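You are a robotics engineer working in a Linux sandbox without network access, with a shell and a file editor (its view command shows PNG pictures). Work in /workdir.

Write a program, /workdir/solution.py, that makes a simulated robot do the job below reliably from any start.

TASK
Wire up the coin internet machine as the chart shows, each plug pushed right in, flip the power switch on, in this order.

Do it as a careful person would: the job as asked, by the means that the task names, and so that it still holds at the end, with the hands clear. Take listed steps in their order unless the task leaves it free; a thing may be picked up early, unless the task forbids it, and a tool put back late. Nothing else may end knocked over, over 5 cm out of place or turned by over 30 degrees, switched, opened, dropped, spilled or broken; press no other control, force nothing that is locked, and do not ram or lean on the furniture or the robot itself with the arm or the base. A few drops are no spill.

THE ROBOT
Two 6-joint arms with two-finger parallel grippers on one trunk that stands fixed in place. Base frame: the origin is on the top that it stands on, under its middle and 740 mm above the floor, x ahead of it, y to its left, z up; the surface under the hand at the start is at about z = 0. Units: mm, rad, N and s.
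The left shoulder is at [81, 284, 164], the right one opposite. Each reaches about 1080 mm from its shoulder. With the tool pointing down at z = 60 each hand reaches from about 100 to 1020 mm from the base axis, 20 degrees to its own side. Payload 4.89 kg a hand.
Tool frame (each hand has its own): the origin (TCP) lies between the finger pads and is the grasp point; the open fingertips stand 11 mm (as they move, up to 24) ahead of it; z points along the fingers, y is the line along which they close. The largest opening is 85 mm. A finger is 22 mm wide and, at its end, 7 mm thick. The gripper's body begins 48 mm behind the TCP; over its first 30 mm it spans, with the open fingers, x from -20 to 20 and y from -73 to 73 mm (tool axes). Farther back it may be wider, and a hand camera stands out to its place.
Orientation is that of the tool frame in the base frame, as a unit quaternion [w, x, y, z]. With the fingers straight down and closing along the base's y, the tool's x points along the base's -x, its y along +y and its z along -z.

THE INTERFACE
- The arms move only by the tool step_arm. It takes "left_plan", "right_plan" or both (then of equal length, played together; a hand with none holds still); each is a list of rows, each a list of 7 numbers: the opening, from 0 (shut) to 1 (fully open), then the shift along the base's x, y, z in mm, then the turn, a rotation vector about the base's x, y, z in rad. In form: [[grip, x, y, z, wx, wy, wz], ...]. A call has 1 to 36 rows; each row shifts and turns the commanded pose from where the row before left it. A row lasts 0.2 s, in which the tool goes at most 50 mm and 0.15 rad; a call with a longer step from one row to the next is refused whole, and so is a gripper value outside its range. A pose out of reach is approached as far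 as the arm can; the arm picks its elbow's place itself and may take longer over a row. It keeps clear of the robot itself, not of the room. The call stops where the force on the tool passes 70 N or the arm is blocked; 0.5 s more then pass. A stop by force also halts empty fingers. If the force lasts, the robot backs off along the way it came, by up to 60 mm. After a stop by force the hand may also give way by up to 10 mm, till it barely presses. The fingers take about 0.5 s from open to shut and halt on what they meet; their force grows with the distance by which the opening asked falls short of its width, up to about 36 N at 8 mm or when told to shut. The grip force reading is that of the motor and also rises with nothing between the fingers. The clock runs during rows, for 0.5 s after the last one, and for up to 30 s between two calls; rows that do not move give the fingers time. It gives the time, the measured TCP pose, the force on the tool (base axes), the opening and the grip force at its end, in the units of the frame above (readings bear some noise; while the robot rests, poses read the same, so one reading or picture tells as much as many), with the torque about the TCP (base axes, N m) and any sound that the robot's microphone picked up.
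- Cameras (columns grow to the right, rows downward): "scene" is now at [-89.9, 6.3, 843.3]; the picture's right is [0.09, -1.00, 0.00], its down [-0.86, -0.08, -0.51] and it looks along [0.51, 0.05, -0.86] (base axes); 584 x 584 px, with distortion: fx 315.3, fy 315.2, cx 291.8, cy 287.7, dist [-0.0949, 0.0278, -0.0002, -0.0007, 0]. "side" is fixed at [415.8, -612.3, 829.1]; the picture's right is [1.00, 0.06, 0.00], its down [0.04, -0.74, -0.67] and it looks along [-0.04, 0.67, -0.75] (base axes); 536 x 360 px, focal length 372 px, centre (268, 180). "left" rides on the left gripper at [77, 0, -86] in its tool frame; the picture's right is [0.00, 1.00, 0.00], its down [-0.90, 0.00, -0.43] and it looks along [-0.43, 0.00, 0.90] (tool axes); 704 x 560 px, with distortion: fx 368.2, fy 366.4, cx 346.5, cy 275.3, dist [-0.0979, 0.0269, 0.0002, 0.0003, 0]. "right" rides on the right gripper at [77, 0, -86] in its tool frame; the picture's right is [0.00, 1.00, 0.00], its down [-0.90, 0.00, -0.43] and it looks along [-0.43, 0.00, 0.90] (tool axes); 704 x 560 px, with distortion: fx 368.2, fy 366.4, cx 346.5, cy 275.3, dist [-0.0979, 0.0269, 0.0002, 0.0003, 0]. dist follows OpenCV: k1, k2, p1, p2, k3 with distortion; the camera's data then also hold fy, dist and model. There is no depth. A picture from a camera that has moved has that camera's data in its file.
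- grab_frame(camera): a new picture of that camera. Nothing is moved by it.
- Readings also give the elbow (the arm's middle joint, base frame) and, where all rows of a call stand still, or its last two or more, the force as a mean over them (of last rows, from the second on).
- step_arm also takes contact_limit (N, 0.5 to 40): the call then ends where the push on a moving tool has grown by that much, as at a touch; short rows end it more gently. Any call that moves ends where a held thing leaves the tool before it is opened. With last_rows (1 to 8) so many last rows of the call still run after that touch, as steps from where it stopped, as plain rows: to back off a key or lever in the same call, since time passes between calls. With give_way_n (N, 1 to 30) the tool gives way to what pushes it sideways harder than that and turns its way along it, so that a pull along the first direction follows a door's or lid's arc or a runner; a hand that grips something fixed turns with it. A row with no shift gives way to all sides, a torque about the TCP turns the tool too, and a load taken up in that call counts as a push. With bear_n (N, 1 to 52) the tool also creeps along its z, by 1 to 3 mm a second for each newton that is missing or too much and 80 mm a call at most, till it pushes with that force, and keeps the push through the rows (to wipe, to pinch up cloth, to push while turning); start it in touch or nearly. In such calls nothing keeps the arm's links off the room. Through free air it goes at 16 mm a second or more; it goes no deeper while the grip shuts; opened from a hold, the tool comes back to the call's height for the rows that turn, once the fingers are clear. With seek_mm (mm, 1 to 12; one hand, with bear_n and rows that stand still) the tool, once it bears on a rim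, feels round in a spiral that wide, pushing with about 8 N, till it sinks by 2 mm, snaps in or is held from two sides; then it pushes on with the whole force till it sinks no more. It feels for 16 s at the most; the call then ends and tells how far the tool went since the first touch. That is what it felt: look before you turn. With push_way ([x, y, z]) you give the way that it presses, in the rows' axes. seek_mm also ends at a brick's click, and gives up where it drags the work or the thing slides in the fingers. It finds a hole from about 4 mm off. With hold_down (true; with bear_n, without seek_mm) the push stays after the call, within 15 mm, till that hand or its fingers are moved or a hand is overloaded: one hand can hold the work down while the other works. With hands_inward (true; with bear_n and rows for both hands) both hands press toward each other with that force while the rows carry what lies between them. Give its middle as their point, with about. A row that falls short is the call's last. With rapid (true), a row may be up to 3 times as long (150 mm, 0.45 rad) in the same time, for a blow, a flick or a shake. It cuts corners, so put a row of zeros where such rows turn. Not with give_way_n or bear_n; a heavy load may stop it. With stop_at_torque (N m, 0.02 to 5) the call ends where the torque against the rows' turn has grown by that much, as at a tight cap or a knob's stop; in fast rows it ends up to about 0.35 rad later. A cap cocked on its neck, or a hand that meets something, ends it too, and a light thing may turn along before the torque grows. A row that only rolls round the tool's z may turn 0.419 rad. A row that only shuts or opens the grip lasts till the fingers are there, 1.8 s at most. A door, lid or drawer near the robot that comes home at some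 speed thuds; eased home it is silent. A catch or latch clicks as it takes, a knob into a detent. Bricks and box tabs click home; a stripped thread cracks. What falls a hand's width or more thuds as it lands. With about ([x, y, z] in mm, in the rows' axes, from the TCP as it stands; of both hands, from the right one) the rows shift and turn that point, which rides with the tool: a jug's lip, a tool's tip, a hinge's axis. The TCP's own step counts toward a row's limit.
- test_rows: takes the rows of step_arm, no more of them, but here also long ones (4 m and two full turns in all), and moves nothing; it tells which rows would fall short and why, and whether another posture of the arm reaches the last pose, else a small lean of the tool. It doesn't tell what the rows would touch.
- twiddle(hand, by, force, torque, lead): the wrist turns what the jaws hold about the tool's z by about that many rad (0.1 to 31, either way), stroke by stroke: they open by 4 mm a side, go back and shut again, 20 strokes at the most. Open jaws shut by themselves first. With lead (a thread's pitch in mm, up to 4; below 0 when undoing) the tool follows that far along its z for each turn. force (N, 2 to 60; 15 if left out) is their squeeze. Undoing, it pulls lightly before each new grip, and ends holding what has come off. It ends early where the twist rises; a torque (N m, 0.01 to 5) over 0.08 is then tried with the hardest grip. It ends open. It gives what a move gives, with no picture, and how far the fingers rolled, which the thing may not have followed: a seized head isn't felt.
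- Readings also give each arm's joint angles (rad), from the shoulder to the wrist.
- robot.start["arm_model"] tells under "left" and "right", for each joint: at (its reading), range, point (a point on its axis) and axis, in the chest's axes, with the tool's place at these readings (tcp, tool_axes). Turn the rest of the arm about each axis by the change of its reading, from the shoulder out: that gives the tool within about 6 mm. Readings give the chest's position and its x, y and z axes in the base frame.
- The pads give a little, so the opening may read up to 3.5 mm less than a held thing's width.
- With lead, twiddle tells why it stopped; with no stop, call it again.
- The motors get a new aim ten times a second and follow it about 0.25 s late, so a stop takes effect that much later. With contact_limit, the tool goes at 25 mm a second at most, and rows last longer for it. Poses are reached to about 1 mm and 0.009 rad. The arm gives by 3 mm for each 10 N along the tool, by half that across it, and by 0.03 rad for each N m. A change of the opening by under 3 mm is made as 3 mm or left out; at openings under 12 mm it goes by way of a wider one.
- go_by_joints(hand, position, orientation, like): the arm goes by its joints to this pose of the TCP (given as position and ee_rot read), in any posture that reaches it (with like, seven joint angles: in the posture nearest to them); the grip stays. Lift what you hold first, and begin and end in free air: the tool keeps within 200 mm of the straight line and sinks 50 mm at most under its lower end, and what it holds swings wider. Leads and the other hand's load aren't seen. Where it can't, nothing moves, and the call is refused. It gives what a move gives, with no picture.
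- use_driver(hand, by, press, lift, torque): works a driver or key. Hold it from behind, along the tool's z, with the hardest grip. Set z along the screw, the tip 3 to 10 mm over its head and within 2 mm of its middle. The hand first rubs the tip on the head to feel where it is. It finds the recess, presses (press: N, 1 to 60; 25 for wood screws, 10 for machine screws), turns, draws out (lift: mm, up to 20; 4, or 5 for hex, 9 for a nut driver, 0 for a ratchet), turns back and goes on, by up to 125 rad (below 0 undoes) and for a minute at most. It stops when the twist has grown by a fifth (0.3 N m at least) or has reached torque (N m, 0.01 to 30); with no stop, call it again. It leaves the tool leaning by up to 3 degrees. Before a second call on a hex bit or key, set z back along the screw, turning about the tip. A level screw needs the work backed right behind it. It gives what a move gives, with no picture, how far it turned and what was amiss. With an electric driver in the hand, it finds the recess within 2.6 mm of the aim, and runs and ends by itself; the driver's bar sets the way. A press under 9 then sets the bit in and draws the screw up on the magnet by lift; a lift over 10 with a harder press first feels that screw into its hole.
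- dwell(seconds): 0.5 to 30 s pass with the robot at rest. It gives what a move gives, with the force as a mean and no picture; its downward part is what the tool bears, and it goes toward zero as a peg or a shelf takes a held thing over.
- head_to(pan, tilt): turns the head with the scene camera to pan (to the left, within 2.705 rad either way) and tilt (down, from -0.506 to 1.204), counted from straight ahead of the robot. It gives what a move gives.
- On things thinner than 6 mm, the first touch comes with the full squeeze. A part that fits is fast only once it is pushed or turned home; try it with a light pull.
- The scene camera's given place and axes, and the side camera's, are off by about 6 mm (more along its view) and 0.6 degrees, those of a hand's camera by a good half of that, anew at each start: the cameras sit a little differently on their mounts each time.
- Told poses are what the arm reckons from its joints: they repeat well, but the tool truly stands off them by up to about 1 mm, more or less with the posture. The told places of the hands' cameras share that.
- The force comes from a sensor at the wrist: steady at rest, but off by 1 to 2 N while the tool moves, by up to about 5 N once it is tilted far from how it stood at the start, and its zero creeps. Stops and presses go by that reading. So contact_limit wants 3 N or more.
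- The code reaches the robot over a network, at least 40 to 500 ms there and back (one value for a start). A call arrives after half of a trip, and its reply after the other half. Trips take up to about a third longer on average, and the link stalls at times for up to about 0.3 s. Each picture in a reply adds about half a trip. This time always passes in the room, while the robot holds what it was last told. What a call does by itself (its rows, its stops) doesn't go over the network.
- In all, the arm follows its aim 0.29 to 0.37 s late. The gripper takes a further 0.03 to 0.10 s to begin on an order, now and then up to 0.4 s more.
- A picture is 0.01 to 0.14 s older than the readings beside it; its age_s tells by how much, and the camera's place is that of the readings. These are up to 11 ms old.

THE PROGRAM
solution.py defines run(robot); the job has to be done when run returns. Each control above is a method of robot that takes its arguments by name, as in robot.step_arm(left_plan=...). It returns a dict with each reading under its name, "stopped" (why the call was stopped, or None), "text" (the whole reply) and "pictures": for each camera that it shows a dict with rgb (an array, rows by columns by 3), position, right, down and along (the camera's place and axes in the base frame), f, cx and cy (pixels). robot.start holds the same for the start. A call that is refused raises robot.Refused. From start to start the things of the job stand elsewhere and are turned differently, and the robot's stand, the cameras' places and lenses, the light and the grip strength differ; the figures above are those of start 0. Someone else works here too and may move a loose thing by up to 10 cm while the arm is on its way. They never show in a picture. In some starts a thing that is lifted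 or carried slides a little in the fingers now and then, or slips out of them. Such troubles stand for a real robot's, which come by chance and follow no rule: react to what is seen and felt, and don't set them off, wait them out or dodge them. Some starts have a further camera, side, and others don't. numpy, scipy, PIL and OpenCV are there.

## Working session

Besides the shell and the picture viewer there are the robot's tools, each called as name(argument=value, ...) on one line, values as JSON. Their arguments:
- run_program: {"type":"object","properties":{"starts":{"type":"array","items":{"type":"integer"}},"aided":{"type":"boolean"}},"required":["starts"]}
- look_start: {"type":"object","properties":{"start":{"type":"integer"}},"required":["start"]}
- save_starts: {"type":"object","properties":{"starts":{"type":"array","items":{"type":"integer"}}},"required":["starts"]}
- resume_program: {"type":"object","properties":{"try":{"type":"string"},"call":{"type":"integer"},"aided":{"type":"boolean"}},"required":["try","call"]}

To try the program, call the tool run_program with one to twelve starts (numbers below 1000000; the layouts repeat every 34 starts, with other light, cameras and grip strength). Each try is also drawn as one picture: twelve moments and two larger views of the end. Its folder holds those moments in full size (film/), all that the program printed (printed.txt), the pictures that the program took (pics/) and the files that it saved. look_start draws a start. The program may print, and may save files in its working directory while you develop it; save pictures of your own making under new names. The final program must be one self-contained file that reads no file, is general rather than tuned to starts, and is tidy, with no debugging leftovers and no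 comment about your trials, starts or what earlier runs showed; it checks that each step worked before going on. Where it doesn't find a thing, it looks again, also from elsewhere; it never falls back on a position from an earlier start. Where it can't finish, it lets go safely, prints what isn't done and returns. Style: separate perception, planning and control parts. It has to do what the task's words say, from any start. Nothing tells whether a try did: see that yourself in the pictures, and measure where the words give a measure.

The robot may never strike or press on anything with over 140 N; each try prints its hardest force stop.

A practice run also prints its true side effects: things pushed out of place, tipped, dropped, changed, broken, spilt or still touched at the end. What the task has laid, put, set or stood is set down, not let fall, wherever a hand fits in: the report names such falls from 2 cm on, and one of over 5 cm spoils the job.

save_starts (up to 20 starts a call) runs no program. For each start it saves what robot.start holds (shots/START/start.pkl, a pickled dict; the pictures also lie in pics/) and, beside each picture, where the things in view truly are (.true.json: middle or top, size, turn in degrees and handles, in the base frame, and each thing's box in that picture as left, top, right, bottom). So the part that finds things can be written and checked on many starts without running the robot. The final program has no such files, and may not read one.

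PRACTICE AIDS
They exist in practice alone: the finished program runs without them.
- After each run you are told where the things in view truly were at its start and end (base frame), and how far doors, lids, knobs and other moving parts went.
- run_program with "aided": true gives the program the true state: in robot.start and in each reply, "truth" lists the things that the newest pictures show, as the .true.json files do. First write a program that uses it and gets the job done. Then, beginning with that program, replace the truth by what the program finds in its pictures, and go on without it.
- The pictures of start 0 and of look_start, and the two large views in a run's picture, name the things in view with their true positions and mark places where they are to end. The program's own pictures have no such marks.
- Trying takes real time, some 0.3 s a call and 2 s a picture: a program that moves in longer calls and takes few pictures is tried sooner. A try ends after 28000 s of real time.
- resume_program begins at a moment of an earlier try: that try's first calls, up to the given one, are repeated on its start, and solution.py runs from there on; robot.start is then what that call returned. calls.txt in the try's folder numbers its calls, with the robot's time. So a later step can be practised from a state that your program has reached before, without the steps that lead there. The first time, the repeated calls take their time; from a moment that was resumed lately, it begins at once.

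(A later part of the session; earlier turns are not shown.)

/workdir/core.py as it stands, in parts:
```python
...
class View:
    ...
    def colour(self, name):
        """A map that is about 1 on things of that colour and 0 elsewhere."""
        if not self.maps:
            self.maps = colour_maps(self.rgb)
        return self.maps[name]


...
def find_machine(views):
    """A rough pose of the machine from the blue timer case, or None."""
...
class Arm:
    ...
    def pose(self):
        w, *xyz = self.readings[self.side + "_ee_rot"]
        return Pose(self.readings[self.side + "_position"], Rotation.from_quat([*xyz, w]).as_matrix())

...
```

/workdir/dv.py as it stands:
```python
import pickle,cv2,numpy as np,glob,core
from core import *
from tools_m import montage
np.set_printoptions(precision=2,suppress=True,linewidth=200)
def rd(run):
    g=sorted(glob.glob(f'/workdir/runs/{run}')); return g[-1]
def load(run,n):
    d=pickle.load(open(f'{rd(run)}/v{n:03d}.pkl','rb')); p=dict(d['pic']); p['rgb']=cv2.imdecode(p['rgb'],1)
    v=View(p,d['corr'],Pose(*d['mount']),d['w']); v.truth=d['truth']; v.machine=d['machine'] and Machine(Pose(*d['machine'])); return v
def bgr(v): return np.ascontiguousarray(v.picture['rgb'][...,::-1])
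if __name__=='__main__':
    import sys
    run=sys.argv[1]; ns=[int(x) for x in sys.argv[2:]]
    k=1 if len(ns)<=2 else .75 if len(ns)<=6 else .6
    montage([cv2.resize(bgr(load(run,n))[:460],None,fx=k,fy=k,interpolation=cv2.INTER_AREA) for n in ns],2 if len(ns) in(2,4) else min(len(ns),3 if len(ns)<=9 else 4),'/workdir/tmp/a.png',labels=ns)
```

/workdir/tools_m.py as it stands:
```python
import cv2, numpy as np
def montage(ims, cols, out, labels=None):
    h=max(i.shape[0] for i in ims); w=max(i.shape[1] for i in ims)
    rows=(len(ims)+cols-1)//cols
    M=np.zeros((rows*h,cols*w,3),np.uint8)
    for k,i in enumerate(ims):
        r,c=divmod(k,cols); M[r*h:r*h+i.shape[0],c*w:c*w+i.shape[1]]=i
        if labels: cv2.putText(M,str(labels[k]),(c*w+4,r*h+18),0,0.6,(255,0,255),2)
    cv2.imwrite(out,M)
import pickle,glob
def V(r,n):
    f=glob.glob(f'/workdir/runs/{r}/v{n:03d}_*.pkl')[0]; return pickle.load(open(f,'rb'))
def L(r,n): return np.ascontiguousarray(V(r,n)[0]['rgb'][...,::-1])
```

```bash
cd /workdir; for s in 2 12 14; do echo == $s; grep -e calib -e rough runs/009_start$s/log.txt; grep -m1 -B6 -A26 "   hole" runs/009_start$s/log.txt | cut -c1-200; done; for s in 7 25; do echo == $s; cut -c1-200 runs/009_start$s/log.txt; done
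```

```text
== 2
   4.0 c4   rough machine [431.9 -94.5   0. ]
  25.4 c24  calib [-2.4 -1.5  0.4] [ 1.6 -1.  -0.5] [ 429.9 -120.8   -0. ] -0.00
  50.2 c44  calib [-0.6  0.2 -1.6] [-2.3 -1.7  1.1] [ 428.8 -120.7    0. ] 0.03
 114.7 c146 view 20 left [313.8 246.3  95.1] w 28.1 tool-told [0.2 0.  0.1]
 120.7 c150 view 21 left [326.8 245.3  27.6] w 16.0 tool-told [-0.1 -0.   0. ]
 120.7 c150   held fit grey d [-1.1 -0.1  0. ] q0.69 TRUE d[-0.6 -0.2  0. ] h0 tilt90 z[0.0, 14.0]
 120.7 c150   took grey w 16.0 plug in tool [-1.5 -0.1 21.7] F [0.1 0.  0.1]
 130.6 c152 view 22 left [381.  134.6  60.8] w 16.0 tool-told [-0.  -0.1  0.1]
 130.6 c152   held fit grey d [ 1.5 -0.1  0. ] q0.69 TRUE d[-1.6  0.8 -0.4] h-0 tilt90 z[33.0, 47.0]
 130.6 c152   hole None
 135.4 c155     push  4.5 short 12.9 depth 1.1 yz [-0.9  0.4] F [-0.5 -0.5  0.3] 
 136.9 c156     push  1.8 short 10.9 depth 3.1 yz [-0.4  0.3] F [-0.5  0.1  0.6] 
 138.4 c157     push  1.8 short 8.7 depth 5.3 yz [-0.1  1.2] F [-0.8  0.2 -0.1] 
 138.4 c157   enters (0, 0) True
 139.9 c158     push  2.0 short 7.0 depth 7.0 yz [0.1 1.1] F [-0.4  0.2  0. ] 
 141.4 c159     push  2.0 short 4.8 depth 9.2 yz [-0.6  0.9] F [-0.7 -0.1  0. ] 
 142.9 c160     push  2.0 short 4.1 depth 9.9 yz [-0.7  0.7] F [-3.4  0.   0.4] 
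 144.4 c161     push  2.0 short 4.1 depth 9.9 yz [-0.6  0.8] F [-10.1  -0.7   2.6] 
 145.9 c162     push  2.0 short 4.1 depth 9.9 yz [-0.6  0.9] F [-16.4  -0.7   3.5] 
 147.4 c163     push  2.0 short 4.3 depth 9.7 yz [-0.5  1. ] F [-21.3   0.7   2.9] 
 148.9 c164     push  2.0 short 4.3 depth 9.7 yz [-0.5  1.1] F [-28.1   1.    4.2] 
 150.4 c165     push  2.0 short 4.2 depth 9.8 yz [-0.5  1.3] F [-34.5   0.3   5.4] 
 151.9 c166     push  2.0 short 4.2 depth 9.8 yz [-0.5  1.2] F [-37.    0.2   5.5] 
 153.5 c167     push  2.0 short 2.2 depth 11.8 yz [-0.5  0.9] F [-38.9  -0.6   3.2] 
 155.0 c168     push  2.0 short 0.5 depth 13.5 yz [-0.5  0.7] F [-38.9   0.7   1.4] 
 156.5 c169     push  2.0 short -1.6 depth 15.6 yz [-0.6  0.8] F [-39.1   0.7   2.2] 
 158.0 c170     push  2.0 short -3.5 depth 17.5 yz [-0.6  0.8] F [-39.1  -2.    2.3] 
 159.5 c171     push -10.0 short -3.5 depth 17.5 yz [-0.4  1.3] F [-9.7 -1.1 -4.5] 
 161.0 c172     push -2.5 short -3.4 depth 17.4 yz [-0.4  1.2] F [-2.4 -1.1 -4.4] 
 165.3 c175     push  4.5 short 12.9 depth 1.1 yz [-0.   1.5] F [ 0.2 -0.2 -0.4] 
 166.8 c176     push  1.8 short 10.6 depth 3.4 yz [0.3 1.5] F [ 0.3 -0.1 -0.5] 
 168.4 c177     push  1.8 short 8.6 depth 5.4 yz [-0.7  1.6] F [ 0.1 -0.   0. ] 
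 168.4 c177   enters (0, 1.3) True
 169.9 c178     push  2.0 short 6.7 depth 7.3 yz [-0.3  1.4] F [ 0.1  0.2 -0.1] 
 171.4 c179     push  2.0 short 4.8 depth 9.2 yz [-0.   1.2] F [-0.  -0.1 -0.4] 
 172.9 c180     push  2.0 short 2.6 depth 11.4 yz [0.3 1.2] F [-0.5 -0.3 -0.1] 
== 12
   4.1 c4   rough machine [419.4 -94.3   0. ]
  35.0 c33  calib [-3.   4.6 -2.2] [ 2.5 -1.6  4.1] [ 425.6 -120.7   -0. ] -0.03
  60.7 c53  calib [-1.4  1.8 -5. ] [-0.7 -1.7  0.3] [ 425.8 -120.2   -0. ] -0.02
 131.2 c162 view 24 left [302.4 207.3  94.8] w 27.5 tool-told [ 0.1 -0.6  0.2]
 137.4 c166 view 25 left [315.  205.5  28.3] w 16.0 tool-told [-0.1 -0.1 -0.1]
 137.4 c166   held fit grey d [0.1 0.6 0. ] q0.77 TRUE d[ 1.4 -0.4  0. ] h-0 tilt90 z[0.0, 14.0]
 137.4 c166   took grey w 16.0 plug in tool [-2.1  0.6 22.4] F [-1.8 -0.4  2.8]
 146.2 c168 view 26 left [377.1 134.4  60.7] w 16.0 tool-told [-0.1  0.  -0.2]
 146.2 c168   held fit grey d [0.3 0.1 0. ] q0.60 TRUE d[ 1.8 -0.9 -0.4] h-1 tilt90 z[32.0, 47.0]
 146.2 c168   hole [-0.   0.5  1. ]
 151.1 c171     push  4.5 short 12.7 depth 1.3 yz [ 0.6 -0.5] F [-0.4  0.3 -0.1] 
 152.8 c172     push  1.8 short 10.6 depth 3.4 yz [ 0.6 -0.7] F [-0.3  0.2 -0.3] 
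 154.4 c173     push  1.8 short 8.7 depth 5.3 yz [ 0.6 -0.8] F [-0.5  0.3  0.1] 
 154.4 c173   enters (0, 0) True
 156.0 c174     push  2.0 short 6.6 depth 7.4 yz [ 0.7 -0.8] F [-0.8  0.8 -0.4] 
 157.5 c175     push  2.0 short 4.5 depth 9.5 yz [ 0.7 -0.8] F [-0.7  0.1 -0.4] 
 159.1 c176     push  2.0 short 3.0 depth 11.0 yz [ 0.7 -0.9] F [-2.4 -0.1 -0.7] 
 160.7 c177     push  2.0 short 3.0 depth 11.0 yz [ 0.7 -0.7] F [-8.   0.4  0.7] 
 162.3 c178     push  2.0 short 3.0 depth 11.0 yz [ 0.7 -0.7] F [-14.4   0.5   2.4] 
 163.9 c179     push  2.0 short 3.0 depth 11.0 yz [ 0.8 -0.5] F [-20.    0.3   4.3] 
 165.5 c180     push  2.0 short 3.0 depth 11.0 yz [ 0.6 -0.2] F [-25.5   0.3   3.1] 
 167.1 c181     push  2.0 short 2.9 depth 11.1 yz [ 0.6 -0.1] F [-31.7   0.6   4.2] 
 168.8 c182     push  2.0 short 2.9 depth 11.1 yz [ 0.6 -0. ] F [-37.7   0.5   5.8] 
 170.4 c183     push  2.0 short 3.1 depth 10.9 yz [0.6 0.2] F [-43.5   0.4   5. ] 
 172.0 c184     push  2.0 short 3.1 depth 10.9 yz [0.6 0.4] F [-50.1   0.6   5.5] 
 173.5 c185     push  2.0 short 1.4 depth 12.6 yz [ 0.7 -0. ] F [-50.5   0.5   4.6] 
 175.2 c186     push  2.0 short -3.9 depth 17.9 yz [0.4 0.9] F [-39.9  -0.    2.3] 
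 176.7 c187     push -10.2 short -3.8 depth 17.8 yz [0.8 0.8] F [-10.3  -0.   -3.4] 
 178.3 c188     push -2.6 short -3.9 depth 17.9 yz [0.7 2. ] F [-3.8  0.5 -2. ] 
 179.9 c189     push -1.0 short -3.9 depth 17.9 yz [0.7 2. ] F [-0.7  0.4 -3.8] 
 185.8 c193     push  4.5 short 12.6 depth 1.4 yz [-0.3  1.6] F [-0.3 -0.2  0.2] 
 187.4 c194     push  1.8 short 10.5 depth 3.5 yz [-0.2  1.7] F [-0.2 -0.  -0.3] 
 189.0 c195     push  1.8 short 8.8 depth 5.2 yz [-0.3  1.3] F [-0.3 -0.   0.3] 
 189.0 c195   enters (0, 1.3) True
 190.6 c196     push  2.0 short 6.8 depth 7.2 yz [-0.2  1.2] F [-0.6 -0.  -0.2] 
 192.1 c197     push  2.0 short 4.7 depth 9.3 yz [-0.2  1.2] F [-0.2 -0.   0.2] 
== 14
   3.7 c4   rough machine [423.  -98.2   0. ]
  21.6 c24  calib [-1.4  0.1 -2.6] [-0.4 -0.4  6. ] [ 427.8 -121.7    0. ] -0.07
  42.8 c44  calib [-4.9 -2.6 -2.1] [-0.4 -0.8  3.2] [ 428.4 -121.7    0.1] 0.14
  53.5 c59  view 17 left [260.4 213.6  94.9] w 28.4 tool-told [ 0.2 -0.5 -0.1]
  58.7 c63  view 18 left [268.  210.   27.9] w 16.0 tool-told [ 0.6 -0.5 -0.2]
  58.7 c63    held fit grey d [-0.1 -1.3  0. ] q0.78 TRUE d[-0.9  1.6 -0. ] h-0 tilt90 z[0.0, 14.0]
  58.7 c63    took grey w 16.0 plug in tool [-1.8 -1.3 21.4] F [-0.4  0.   0.7]
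  68.7 c65  view 19 left [382.6 134.9  60.8] w 16.0 tool-told [ 0.1 -0.5 -0.3]
  68.7 c65    held fit grey d [0.5 0.1 0. ] q0.67 TRUE d[-0.6  1.8  0.2] h0 tilt90 z[33.0, 47.0]
  68.7 c65    hole None
  72.7 c68      push  4.5 short 13.5 depth 0.5 yz [-1.1 -0.3] F [-0.1  0.1 -0.1] 
  74.1 c69      push  1.8 short 11.4 depth 2.6 yz [-0.8 -0.2] F [-0.1  0.2 -0.1] 
  75.5 c70      push  1.8 short 9.4 depth 4.6 yz [-0.7 -0.4] F [-0.4 -0.3  0.1] 
  76.8 c71      push  1.8 short 7.5 depth 6.5 yz [-0.4 -0.5] F [ 0.1 -0.2 -0.2] 
  76.8 c71    enters (0, 0) True
  78.3 c72      push  2.0 short 5.3 depth 8.7 yz [-0.1  0.2] F [ 0.1 -0.2  0.2] 
  79.7 c73      push  2.0 short 3.3 depth 10.7 yz [-0.9  0.4] F [-0.3  0.2  0. ] 
  81.0 c74      push  2.0 short 3.3 depth 10.7 yz [-0.8  0.3] F [-6.7  0.1  1.2] 
  82.4 c75      push  2.0 short 3.3 depth 10.7 yz [-0.8  0.4] F [-13.9   0.5   2.8] 
  83.8 c76      push  2.0 short 3.3 depth 10.7 yz [-0.8  0.5] F [-19.9  -0.1   4.3] 
  85.1 c77      push  2.0 short 3.3 depth 10.7 yz [-0.8  0.7] F [-25.7  -0.2   5.3] 
  86.5 c78      push  2.0 short 3.4 depth 10.6 yz [-0.9  0.6] F [-28.1  -0.8   3.6] 
  87.8 c79      push  2.0 short 3.3 depth 10.7 yz [-0.9  0.6] F [-34.6   1.6   5.5] 
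  89.2 c80      push  2.0 short 3.2 depth 10.8 yz [-0.9  0.6] F [-39.7   1.3   6.6] 
  90.6 c81      push  2.0 short 2.4 depth 11.6 yz [-1.   0.3] F [-42.5   0.    4.4] 
  92.0 c82      push  2.0 short 0.5 depth 13.5 yz [-0.8 -0. ] F [-43.1  -0.4   2.1] 
  93.3 c83      push  2.0 short -1.4 depth 15.4 yz [-0.7 -0.2] F [-43.1  -1.    1.9] 
  94.7 c84      push  2.0 short -3.6 depth 17.6 yz [-0.7 -0.1] F [-43.5  -0.7  -0.5] 
  96.0 c85      push -11.1 short -3.7 depth 17.7 yz [-0.6  0.4] F [-9.6 -0.4 -6. ] 
  97.4 c86      push -2.4 short -3.6 depth 17.6 yz [-0.3  0.4] F [-4.3  0.3 -6.2] 
  98.8 c87      push -1.1 short -3.6 depth 17.6 yz [-0.3  0.4] F [-0.  -0.2 -6.8] 
 103.8 c91      push  4.5 short 13.3 depth 0.7 yz [-0.2  2.1] F [-0.7  0.7  0.3] 
 105.2 c92      push  1.8 short 11.2 depth 2.8 yz [-1.1  2. ] F [-0.1  0.8  0.3] 
 106.6 c93      push  1.8 short 9.3 depth 4.7 yz [-1.   1.8] F [-0.7  0.3 -0.3] 
 107.9 c94      push  1.8 short 7.3 depth 6.7 yz [-0.8  1.9] F [-0.9  0.4 -0.2] 
 107.9 c94    enters (0, 1.3) True
== 7
   1.6 c2   view 1 left [399.5 240.  369.7] w 27.7 tool-told [ 0.1 -0.1  0.1]
   3.8 c4   view 2 right [ 399.6 -239.3  370.1] w 28.1 tool-told [ 0.  -0.3  0.4]
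   3.8 c4   rough machine [428.3 -91.9   0. ]
  10.4 c9   view 3 right [318.5 -61.2 199.9] w 28.1 tool-told [-0.   1.  -0.1]
  13.1 c12  view 4 right [358.7 -89.6 110.1] w 28.1 tool-told [ 0.2  0.  -0.2]
  16.1 c15  view 5 right [357.6 -19.9 109.2] w 28.1 tool-told [-0.   0.6 -0. ]
  19.1 c18  view 6 right [318.5  -9.8 201. ] w 28.1 tool-told [ 0.3 -0.1 -0.2]
  21.8 c21  view 7 right [358.9 -39.6 109. ] w 28.1 tool-told [ 0.2 -0.4  0.1]
  24.9 c24  view 8 right [358.2  29.7 110.4] w 28.1 tool-told [-0.2  0.4 -0. ]
  28.2 c27  view 9 right [318.6  40.  200.6] w 28.1 tool-told [0.1 0.  0. ]
  31.0 c30  view 10 right [358.2  10.6 109.4] w 28.1 tool-told [ 0.1  0.  -0.5]
  34.0 c33  view 11 right [357.6  80.2 110.5] w 28.1 tool-told [-0.1  0.4 -0.1]
  34.0 c33  PRINT Stopping: the sockets are not in sight.
  41.5 c37  PRINT Not done: grey plug into coin PULSE, grey plug into timer COIN, red plug into timer POWER, red plug into supply 5 V, yellow plug into timer NET, yellow plug into router LAN, green pl
  41.5 c37  SUMMARY ['Stopping: the sockets are not in sight.', 'Not done: grey plug into coin PULSE, grey plug into timer COIN, red plug into timer POWER, red plug into supply 5 V, yellow plug into t
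== 25
   1.6 c2   view 1 left [399.9 240.2 370. ] w 27.7 tool-told [-0.1 -0.3 -0.4]
   3.7 c4   view 2 right [ 400.  -239.9  370.2] w 28.5 tool-told [ 0.4  0.1 -0.1]
   3.7 c4   rough machine [429.2 -92.5   0. ]
   9.7 c9   view 3 right [318.7 -59.9 199.6] w 28.5 tool-told [-0.1 -0.2  0.2]
  11.9 c12  view 4 right [359.7 -90.2 110. ] w 28.5 tool-told [-0.5  0.4  0.6]
  14.6 c15  view 5 right [359.  -19.9 109.8] w 28.5 tool-told [-0.1 -0.5  0.9]
  17.2 c18  view 6 right [318.7 -10.  200.7] w 28.5 tool-told [ 0.  -0.4  0.1]
  19.4 c21  view 7 right [359.3 -39.6 109.8] w 28.5 tool-told [-0.1  0.4  0.5]
  22.1 c24  view 8 right [359.7  29.2 109.1] w 28.5 tool-told [-0.1 -0.8  0.5]
  25.1 c27  view 9 right [318.8  40.6 200.7] w 28.5 tool-told [ 0.1 -0.2  0.3]
  27.3 c30  view 10 right [359.4  10.  109.8] w 28.5 tool-told [-0.3  0.2  0.6]
  30.0 c33  view 11 right [359.6  79.9 109.4] w 28.5 tool-told [-0.  -0.5  0.6]
  30.0 c33  PRINT Stopping: the sockets are not in sight.
  36.9 c37  PRINT Not done: grey plug into coin PULSE, grey plug into timer COIN, red plug into timer POWER, red plug into supply 5 V, yellow plug into timer NET, yellow plug into router LAN, green pl
  36.9 c37  SUMMARY ['Stopping: the sockets are not in sight.', 'Not done: grey plug into coin PULSE, grey plug into timer COIN, red plug into timer POWER, red plug into supply 5 V, yellow plug into t
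```

```bash
cd /workdir; python - <<'E'
from dv import *
ims=[]
for r,n in (('009_start14',1),('009_start14',2),('009_start7',1),('009_start7',2)):
    v=load(r,n); m=find_machine([v]); print(r,n,m and m.pose.p)
    ims+= [bgr(v)[:400], cv2.cvtColor(np.uint8(v.colour('blue')*255),cv2.COLOR_GRAY2BGR)[:400]]
montage([cv2.resize(i,None,fx=.6,fy=.6) for i in ims],4,'tmp/a.png')
E
```

```text
009_start14 1 [427.9  -56.96   0.  ]
009_start14 2 [423.03 -98.22   0.  ]
009_start7 1 [429.71 -61.58   0.  ]
009_start7 2 [428.33 -91.94   0.  ]
```

View /workdir/tmp/a.png

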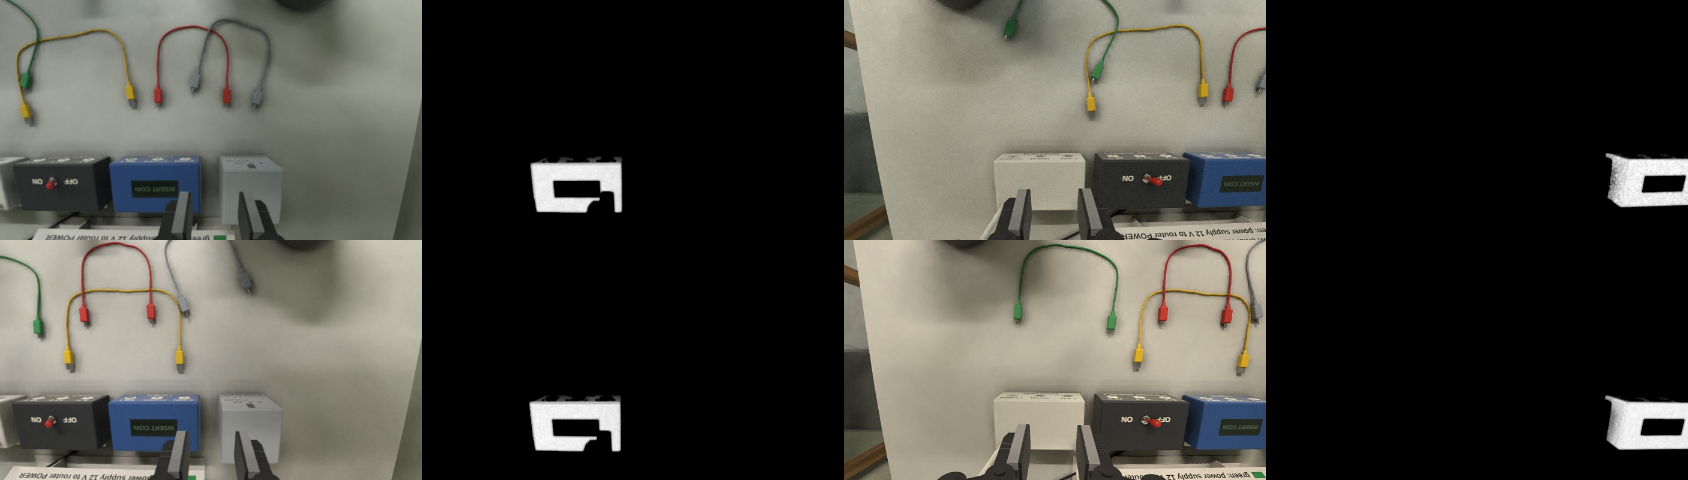

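```bash
cd /workdir; for s in 4 27; do echo == $s; grep -e GRASP -e PRINT -e "held fit" -e "step:" -e "loose" -e view runs/009_start$s/log.txt | grep -v snap | sed -e 's/tool-told.*//' -e "s/'side': //;s/'direct': //;s/'flipped': //;s/'opening': //" | awk '/GRASP yellow/{f=1} f' | head -42 | cut -c1-190; done
```

```text
== 4
 212.2 c161 GRASP yellow [364.  -95.3   7. ] -2 -> router LAN {'right', True, 'lean': 15, 'slide': -2, 'gap': 1.8, 28.0, False, 'cost': 0.0, 'spot': None}
 215.0 c164 view 27 right [344.1 -94.3  94.9] w 28.2 
 220.0 c168 view 28 right [355.6 -96.3  27.8] w 16.0 
 220.0 c168   held fit yellow d [ 0.4 -0.3  0. ] q0.94 TRUE d[1.2 1.1 0. ] h-0 tilt90 z[0.0, 14.0]
 229.1 c170 view 29 right [ 379.5 -209.5   61. ] w 16.0 
 229.1 c170   held fit yellow d [-0.5  0.1 -0. ] q0.90 TRUE d[ 1.  -0.2  0.5] h-0 tilt90 z[33.0, 48.0]
 258.2 c192 view 30 left [439.9 145.2 233.7] w 28.2 
 258.2 c192   loose yell [372. 136.] 48 ; gree [ 349. -233.] 32
 258.2 c193 GRASP yellow [372.3 135.7   7. ] 48 -> timer NET {'left', True, 'lean': 15, 'slide': -7, 'gap': 1.8, 22.0, False, 'cost': 27.425, 'spot': None}
 261.5 c196 view 31 left [355.9 117.5  96.1] w 22.1 
 269.8 c201 PRINT Trying again: the fingers do not close on the yellow plug alone.
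 272.4 c204 view 32 left [440.7 135.6 234.6] w 28.2 
 272.4 c204   loose yell [385. 150.] 56 ; gree [ 349. -233.] 32
 272.4 c205 GRASP yellow [384.8 149.7   7. ] 56 -> timer NET {'left', False, 'lean': 42, 'slide': -9.75, 'gap': 5.2, 22.0, False, 'cost': 41.975, 'spot': array([352.6,  40.2,   7. ])}
 276.5 c208 view 33 left [354.1 102.1  95. ] w 22.1 
 281.8 c212 view 34 left [371.2 127.7  31.2] w 16.0 
 281.8 c212   held fit yellow d [1.7 0.5 0. ] q0.86 TRUE d[ 0.8 -2.   0. ] h-3 tilt90 z[0.0, 15.0]
 284.2 c213    step: left_ stopped in row 4 (left hand): the force on the tool changed by as much as was asked; the commanded pose now lies on the row's line, as far along as the tool got
 285.6 c214    step: left_ stopped in row 1 (left hand): the force on the tool changed by as much as was asked; the commanded pose now lies on the row's line, as far along as the tool got
 287.9 c215    step: left_ stopped in row 8 (left hand): the force on the tool changed by as much as was asked; the commanded pose now lies on the row's line, as far along as the tool got
 291.0 c217 PRINT Trying again: the plug is held back or has left the fingers.
 294.2 c220 view 35 left [453.5 149.9 234.9] w 27.5 
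 294.2 c220   loose yell [377. 146.] 55 ; gree [ 349. -233.] 32
 294.2 c221 GRASP yellow [377.2 145.7   7. ] 55 -> timer NET {'left', True, 'lean': 27, 'slide': -7, 'gap': 5.2, 22.0, False, 'cost': 38.625, 'spot': None}
 298.0 c224 view 36 left [355.9 113.5  95. ] w 21.8 
 303.0 c228 view 37 left [367.9 130.8  32.8] w 16.6 
 303.0 c228   held fit yellow d [ 5.8 -0.4  0. ] q0.84 TRUE d[-2.9 -2.3  2. ] h-6 tilt90 z[0.0, 17.0]
 305.8 c229    step: left_ stopped in row 4 (left hand): the force on the tool changed by as much as was asked; the commanded pose now lies on the row's line, as far along as the tool got
 307.1 c230    step: left_ stopped in row 2 (left hand): the force on the tool changed by as much as was asked; the commanded pose now lies on the row's line, as far along as the tool got
 310.1 c231    step: left_ stopped in row 11 (left hand): the force on the tool changed by as much as was asked; the commanded pose now lies on the row's line, as far along as the tool got
 313.4 c233 PRINT Trying again: the plug is held back or has left the fingers.
 316.4 c236 view 38 left [445.6 146.  235.1] w 28.5 
 316.4 c236   loose yell [374. 146.] 54 ; gree [ 349. -233.] 32
 316.4 c237 GRASP yellow [373.7 146.5   7. ] 54 -> timer NET {'left', False, 'lean': 30, 'slide': -11.25, 'gap': 1.8, 22.0, False, 'cost': 39.775, 'spot': array([352.6,  50.2,   7. ])}
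 320.3 c240 view 39 left [347.1 109.1  95.4] w 22.4 
 325.3 c244 view 40 left [361.3 127.4  28.6] w 16.0 
 325.3 c244   held fit yellow d [3.4 0.  0. ] q0.81 TRUE d[ 1.2 -1.3 -0. ] h-3 tilt90 z[0.0, 14.0]
 328.4 c245    step: left_ stopped in row 5 (left hand): the force on the tool changed by as much as was asked; the commanded pose now lies on the row's line, as far along as the tool got
 329.8 c246    step: left_ stopped in row 2 (left hand): the force on the tool changed by as much as was asked; the commanded pose now lies on the row's line, as far along as the tool got
 337.0 c249 PRINT Trying again: the plug is held back or has left the fingers.
 340.0 c252 view 41 left [441.6 146.7 235.3] w 28.2 
 340.0 c252   loose yell [372. 149.] 56 ; gree [ 349. -233.] 32
== 27
 273.2 c248 GRASP yellow [383.  -66.7   7. ] 3 -> router LAN {'right', True, 'lean': 15, 'slide': -2, 'gap': 1.8, 28.0, False, 'cost': 0.0, 'spot': None}
 276.6 c251 view 30 right [363.4 -68.1  96.1] w 27.5 
 282.1 c255 view 31 right [375.  -67.9  27.5] w 16.0 
 282.1 c255   held fit yellow d [-0.2  1.3  0. ] q0.91 TRUE d[-1.8 -0.7 -0. ] h1 tilt90 z[0.0, 14.0]
 292.7 c257 view 32 right [ 382.5 -209.6   60.6] w 16.0 
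 292.7 c257   held fit yellow d [-0.1 -0.   0. ] q0.90 TRUE d[-1.1 -0.6 -0.2] h1 tilt90 z[33.0, 47.0]
 323.0 c278 view 33 left [438.  173.5 235.2] w 28.0 
 323.0 c278   loose yell [366. 141.] 55 ; gree [ 258. -123.] -33 ; gree [ 153. -286.] 50
 323.0 c279 GRASP yellow [366.  141.4   7. ] 55 -> timer NET {'left', False, 'lean': 42, 'slide': 20.25, 'gap': 1.8, 22.0, False, 'cost': 29.775, 'spot': array([354.,  60.,   7.])}
 327.7 c282 view 34 left [351.2 119.6  95.5] w 22.1 
 331.1 c284    step: left_ stopped in row 3 (left hand): the force on the tool changed by as much as was asked; the commanded pose now lies on the row's line, as far along as the tool got
 334.1 c286 PRINT Trying again: the fingers meet something beside the yellow plug.
 337.6 c289 view 35 left [434.8 141.  234.8] w 28.0 
 337.6 c289   loose yell [366. 139.] 56 ; gree [ 258. -123.] -34 ; gree [ 153. -286.] 50
 337.6 c290 GRASP yellow [365.9 139.1   7. ] 56 -> timer NET {'left', True, 'lean': 27, 'slide': -7, 'gap': 1.8, 22.0, False, 'cost': 28.025000000000002, 'spot': None}
 341.9 c293 view 36 left [344.4 107.7  94.3] w 22.1 
 345.9 c295    step: left_ stopped in row 7 (left hand): the force on the tool changed by as much as was asked; the commanded pose now lies on the row's line, as far along as the tool got
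 349.1 c297 PRINT Trying again: the fingers meet something beside the yellow plug.
 352.4 c300 view 37 left [434.2 139.  235.6] w 28.0 
 352.4 c300   loose yell [372. 137.] 53 ; gree [ 258. -122.] -33 ; gree [ 153. -286.] 50
 352.4 c301 GRASP yellow [371.8 137.4   7. ] 53 -> timer NET {'left', True, 'lean': 27, 'slide': -7, 'gap': 1.8, 22.0, False, 'cost': 32.225, 'spot': None}
 356.8 c304 view 38 left [348.5 107.2  94.4] w 22.1 
 362.3 c308 view 39 left [361.9 123.1  29.9] w 16.0 
 362.3 c308   held fit yellow d [0.6 0.  0. ] q0.84 TRUE d[ 1.1  0.2 -0. ] h-1 tilt90 z[0.0, 14.0]
 365.3 c309    step: left_ stopped in row 5 (left hand): the force on the tool changed by as much as was asked; the commanded pose now lies on the row's line, as far along as the tool got
 367.1 c310    step: left_ stopped in row 2 (left hand): the force on the tool changed by as much as was asked; the commanded pose now lies on the row's line, as far along as the tool got
 370.0 c311    step: left_ stopped in row 11 (left hand): the force on the tool changed by as much as was asked; the commanded pose now lies on the row's line, as far along as the tool got
 373.2 c313 PRINT Trying again: the plug is held back or has left the fingers.
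 376.5 c316 view 40 left [440.4 137.9 235.6] w 28.0 
 376.5 c316   loose yell [374. 127.] 49 ; gree [ 258. -123.] -34 ; gree [ 153. -286.] 50
 376.5 c317 GRASP yellow [374.1 126.8   7. ] 49 -> timer NET {'left', False, 'lean': 30, 'slide': -11.25, 'gap': 1.8, 22.0, False, 'cost': 23.575, 'spot': array([354.1,  40. ,   7. ])}
 380.7 c320 view 41 left [344.1  92.2  95.5] w 22.1 
 386.2 c324 view 42 left [359.  109.2  28.5] w 16.0 
 386.2 c324   held fit yellow d [-1.2 -0.   0. ] q0.87 TRUE d[1.8 0.3 0. ] h0 tilt90 z[0.0, 14.0]
 394.6 c325    step: left_ stopped in row 15 (left hand): the force on the tool changed by as much as was asked; the commanded pose now lies on the row's line, as far along as the tool got
 403.8 c327    step: left_ stopped in row 3 (left hand): the force on the tool changed by as much as was asked; the commanded pose now lies on the row's line, as far along as the tool got
 407.2 c329 PRINT Trying again: the plug is held back or has left the fingers.
 410.3 c332 view 43 left [441.7 126.6 235.5] w 28.0 
 410.3 c332   loose yell [372. 123.] 43 ; gree [ 258. -123.] -33 ; gree [ 153. -286.] 50
 410.3 c333 GRASP yellow [371.8 122.8   7. ] 43 -> timer NET {'left', False, 'lean': 0, 'slide': -15.0, 'gap': 1.8, 22.0, False, 'cost': 14.475, 'spot': array([354.,  50.,   7.])}
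 414.0 c336 view 44 left [360.9 112.4  94.5] w 22.1 
 419.5 c340 view 45 left [362.6 112.5  25.9] w 16.0 
```

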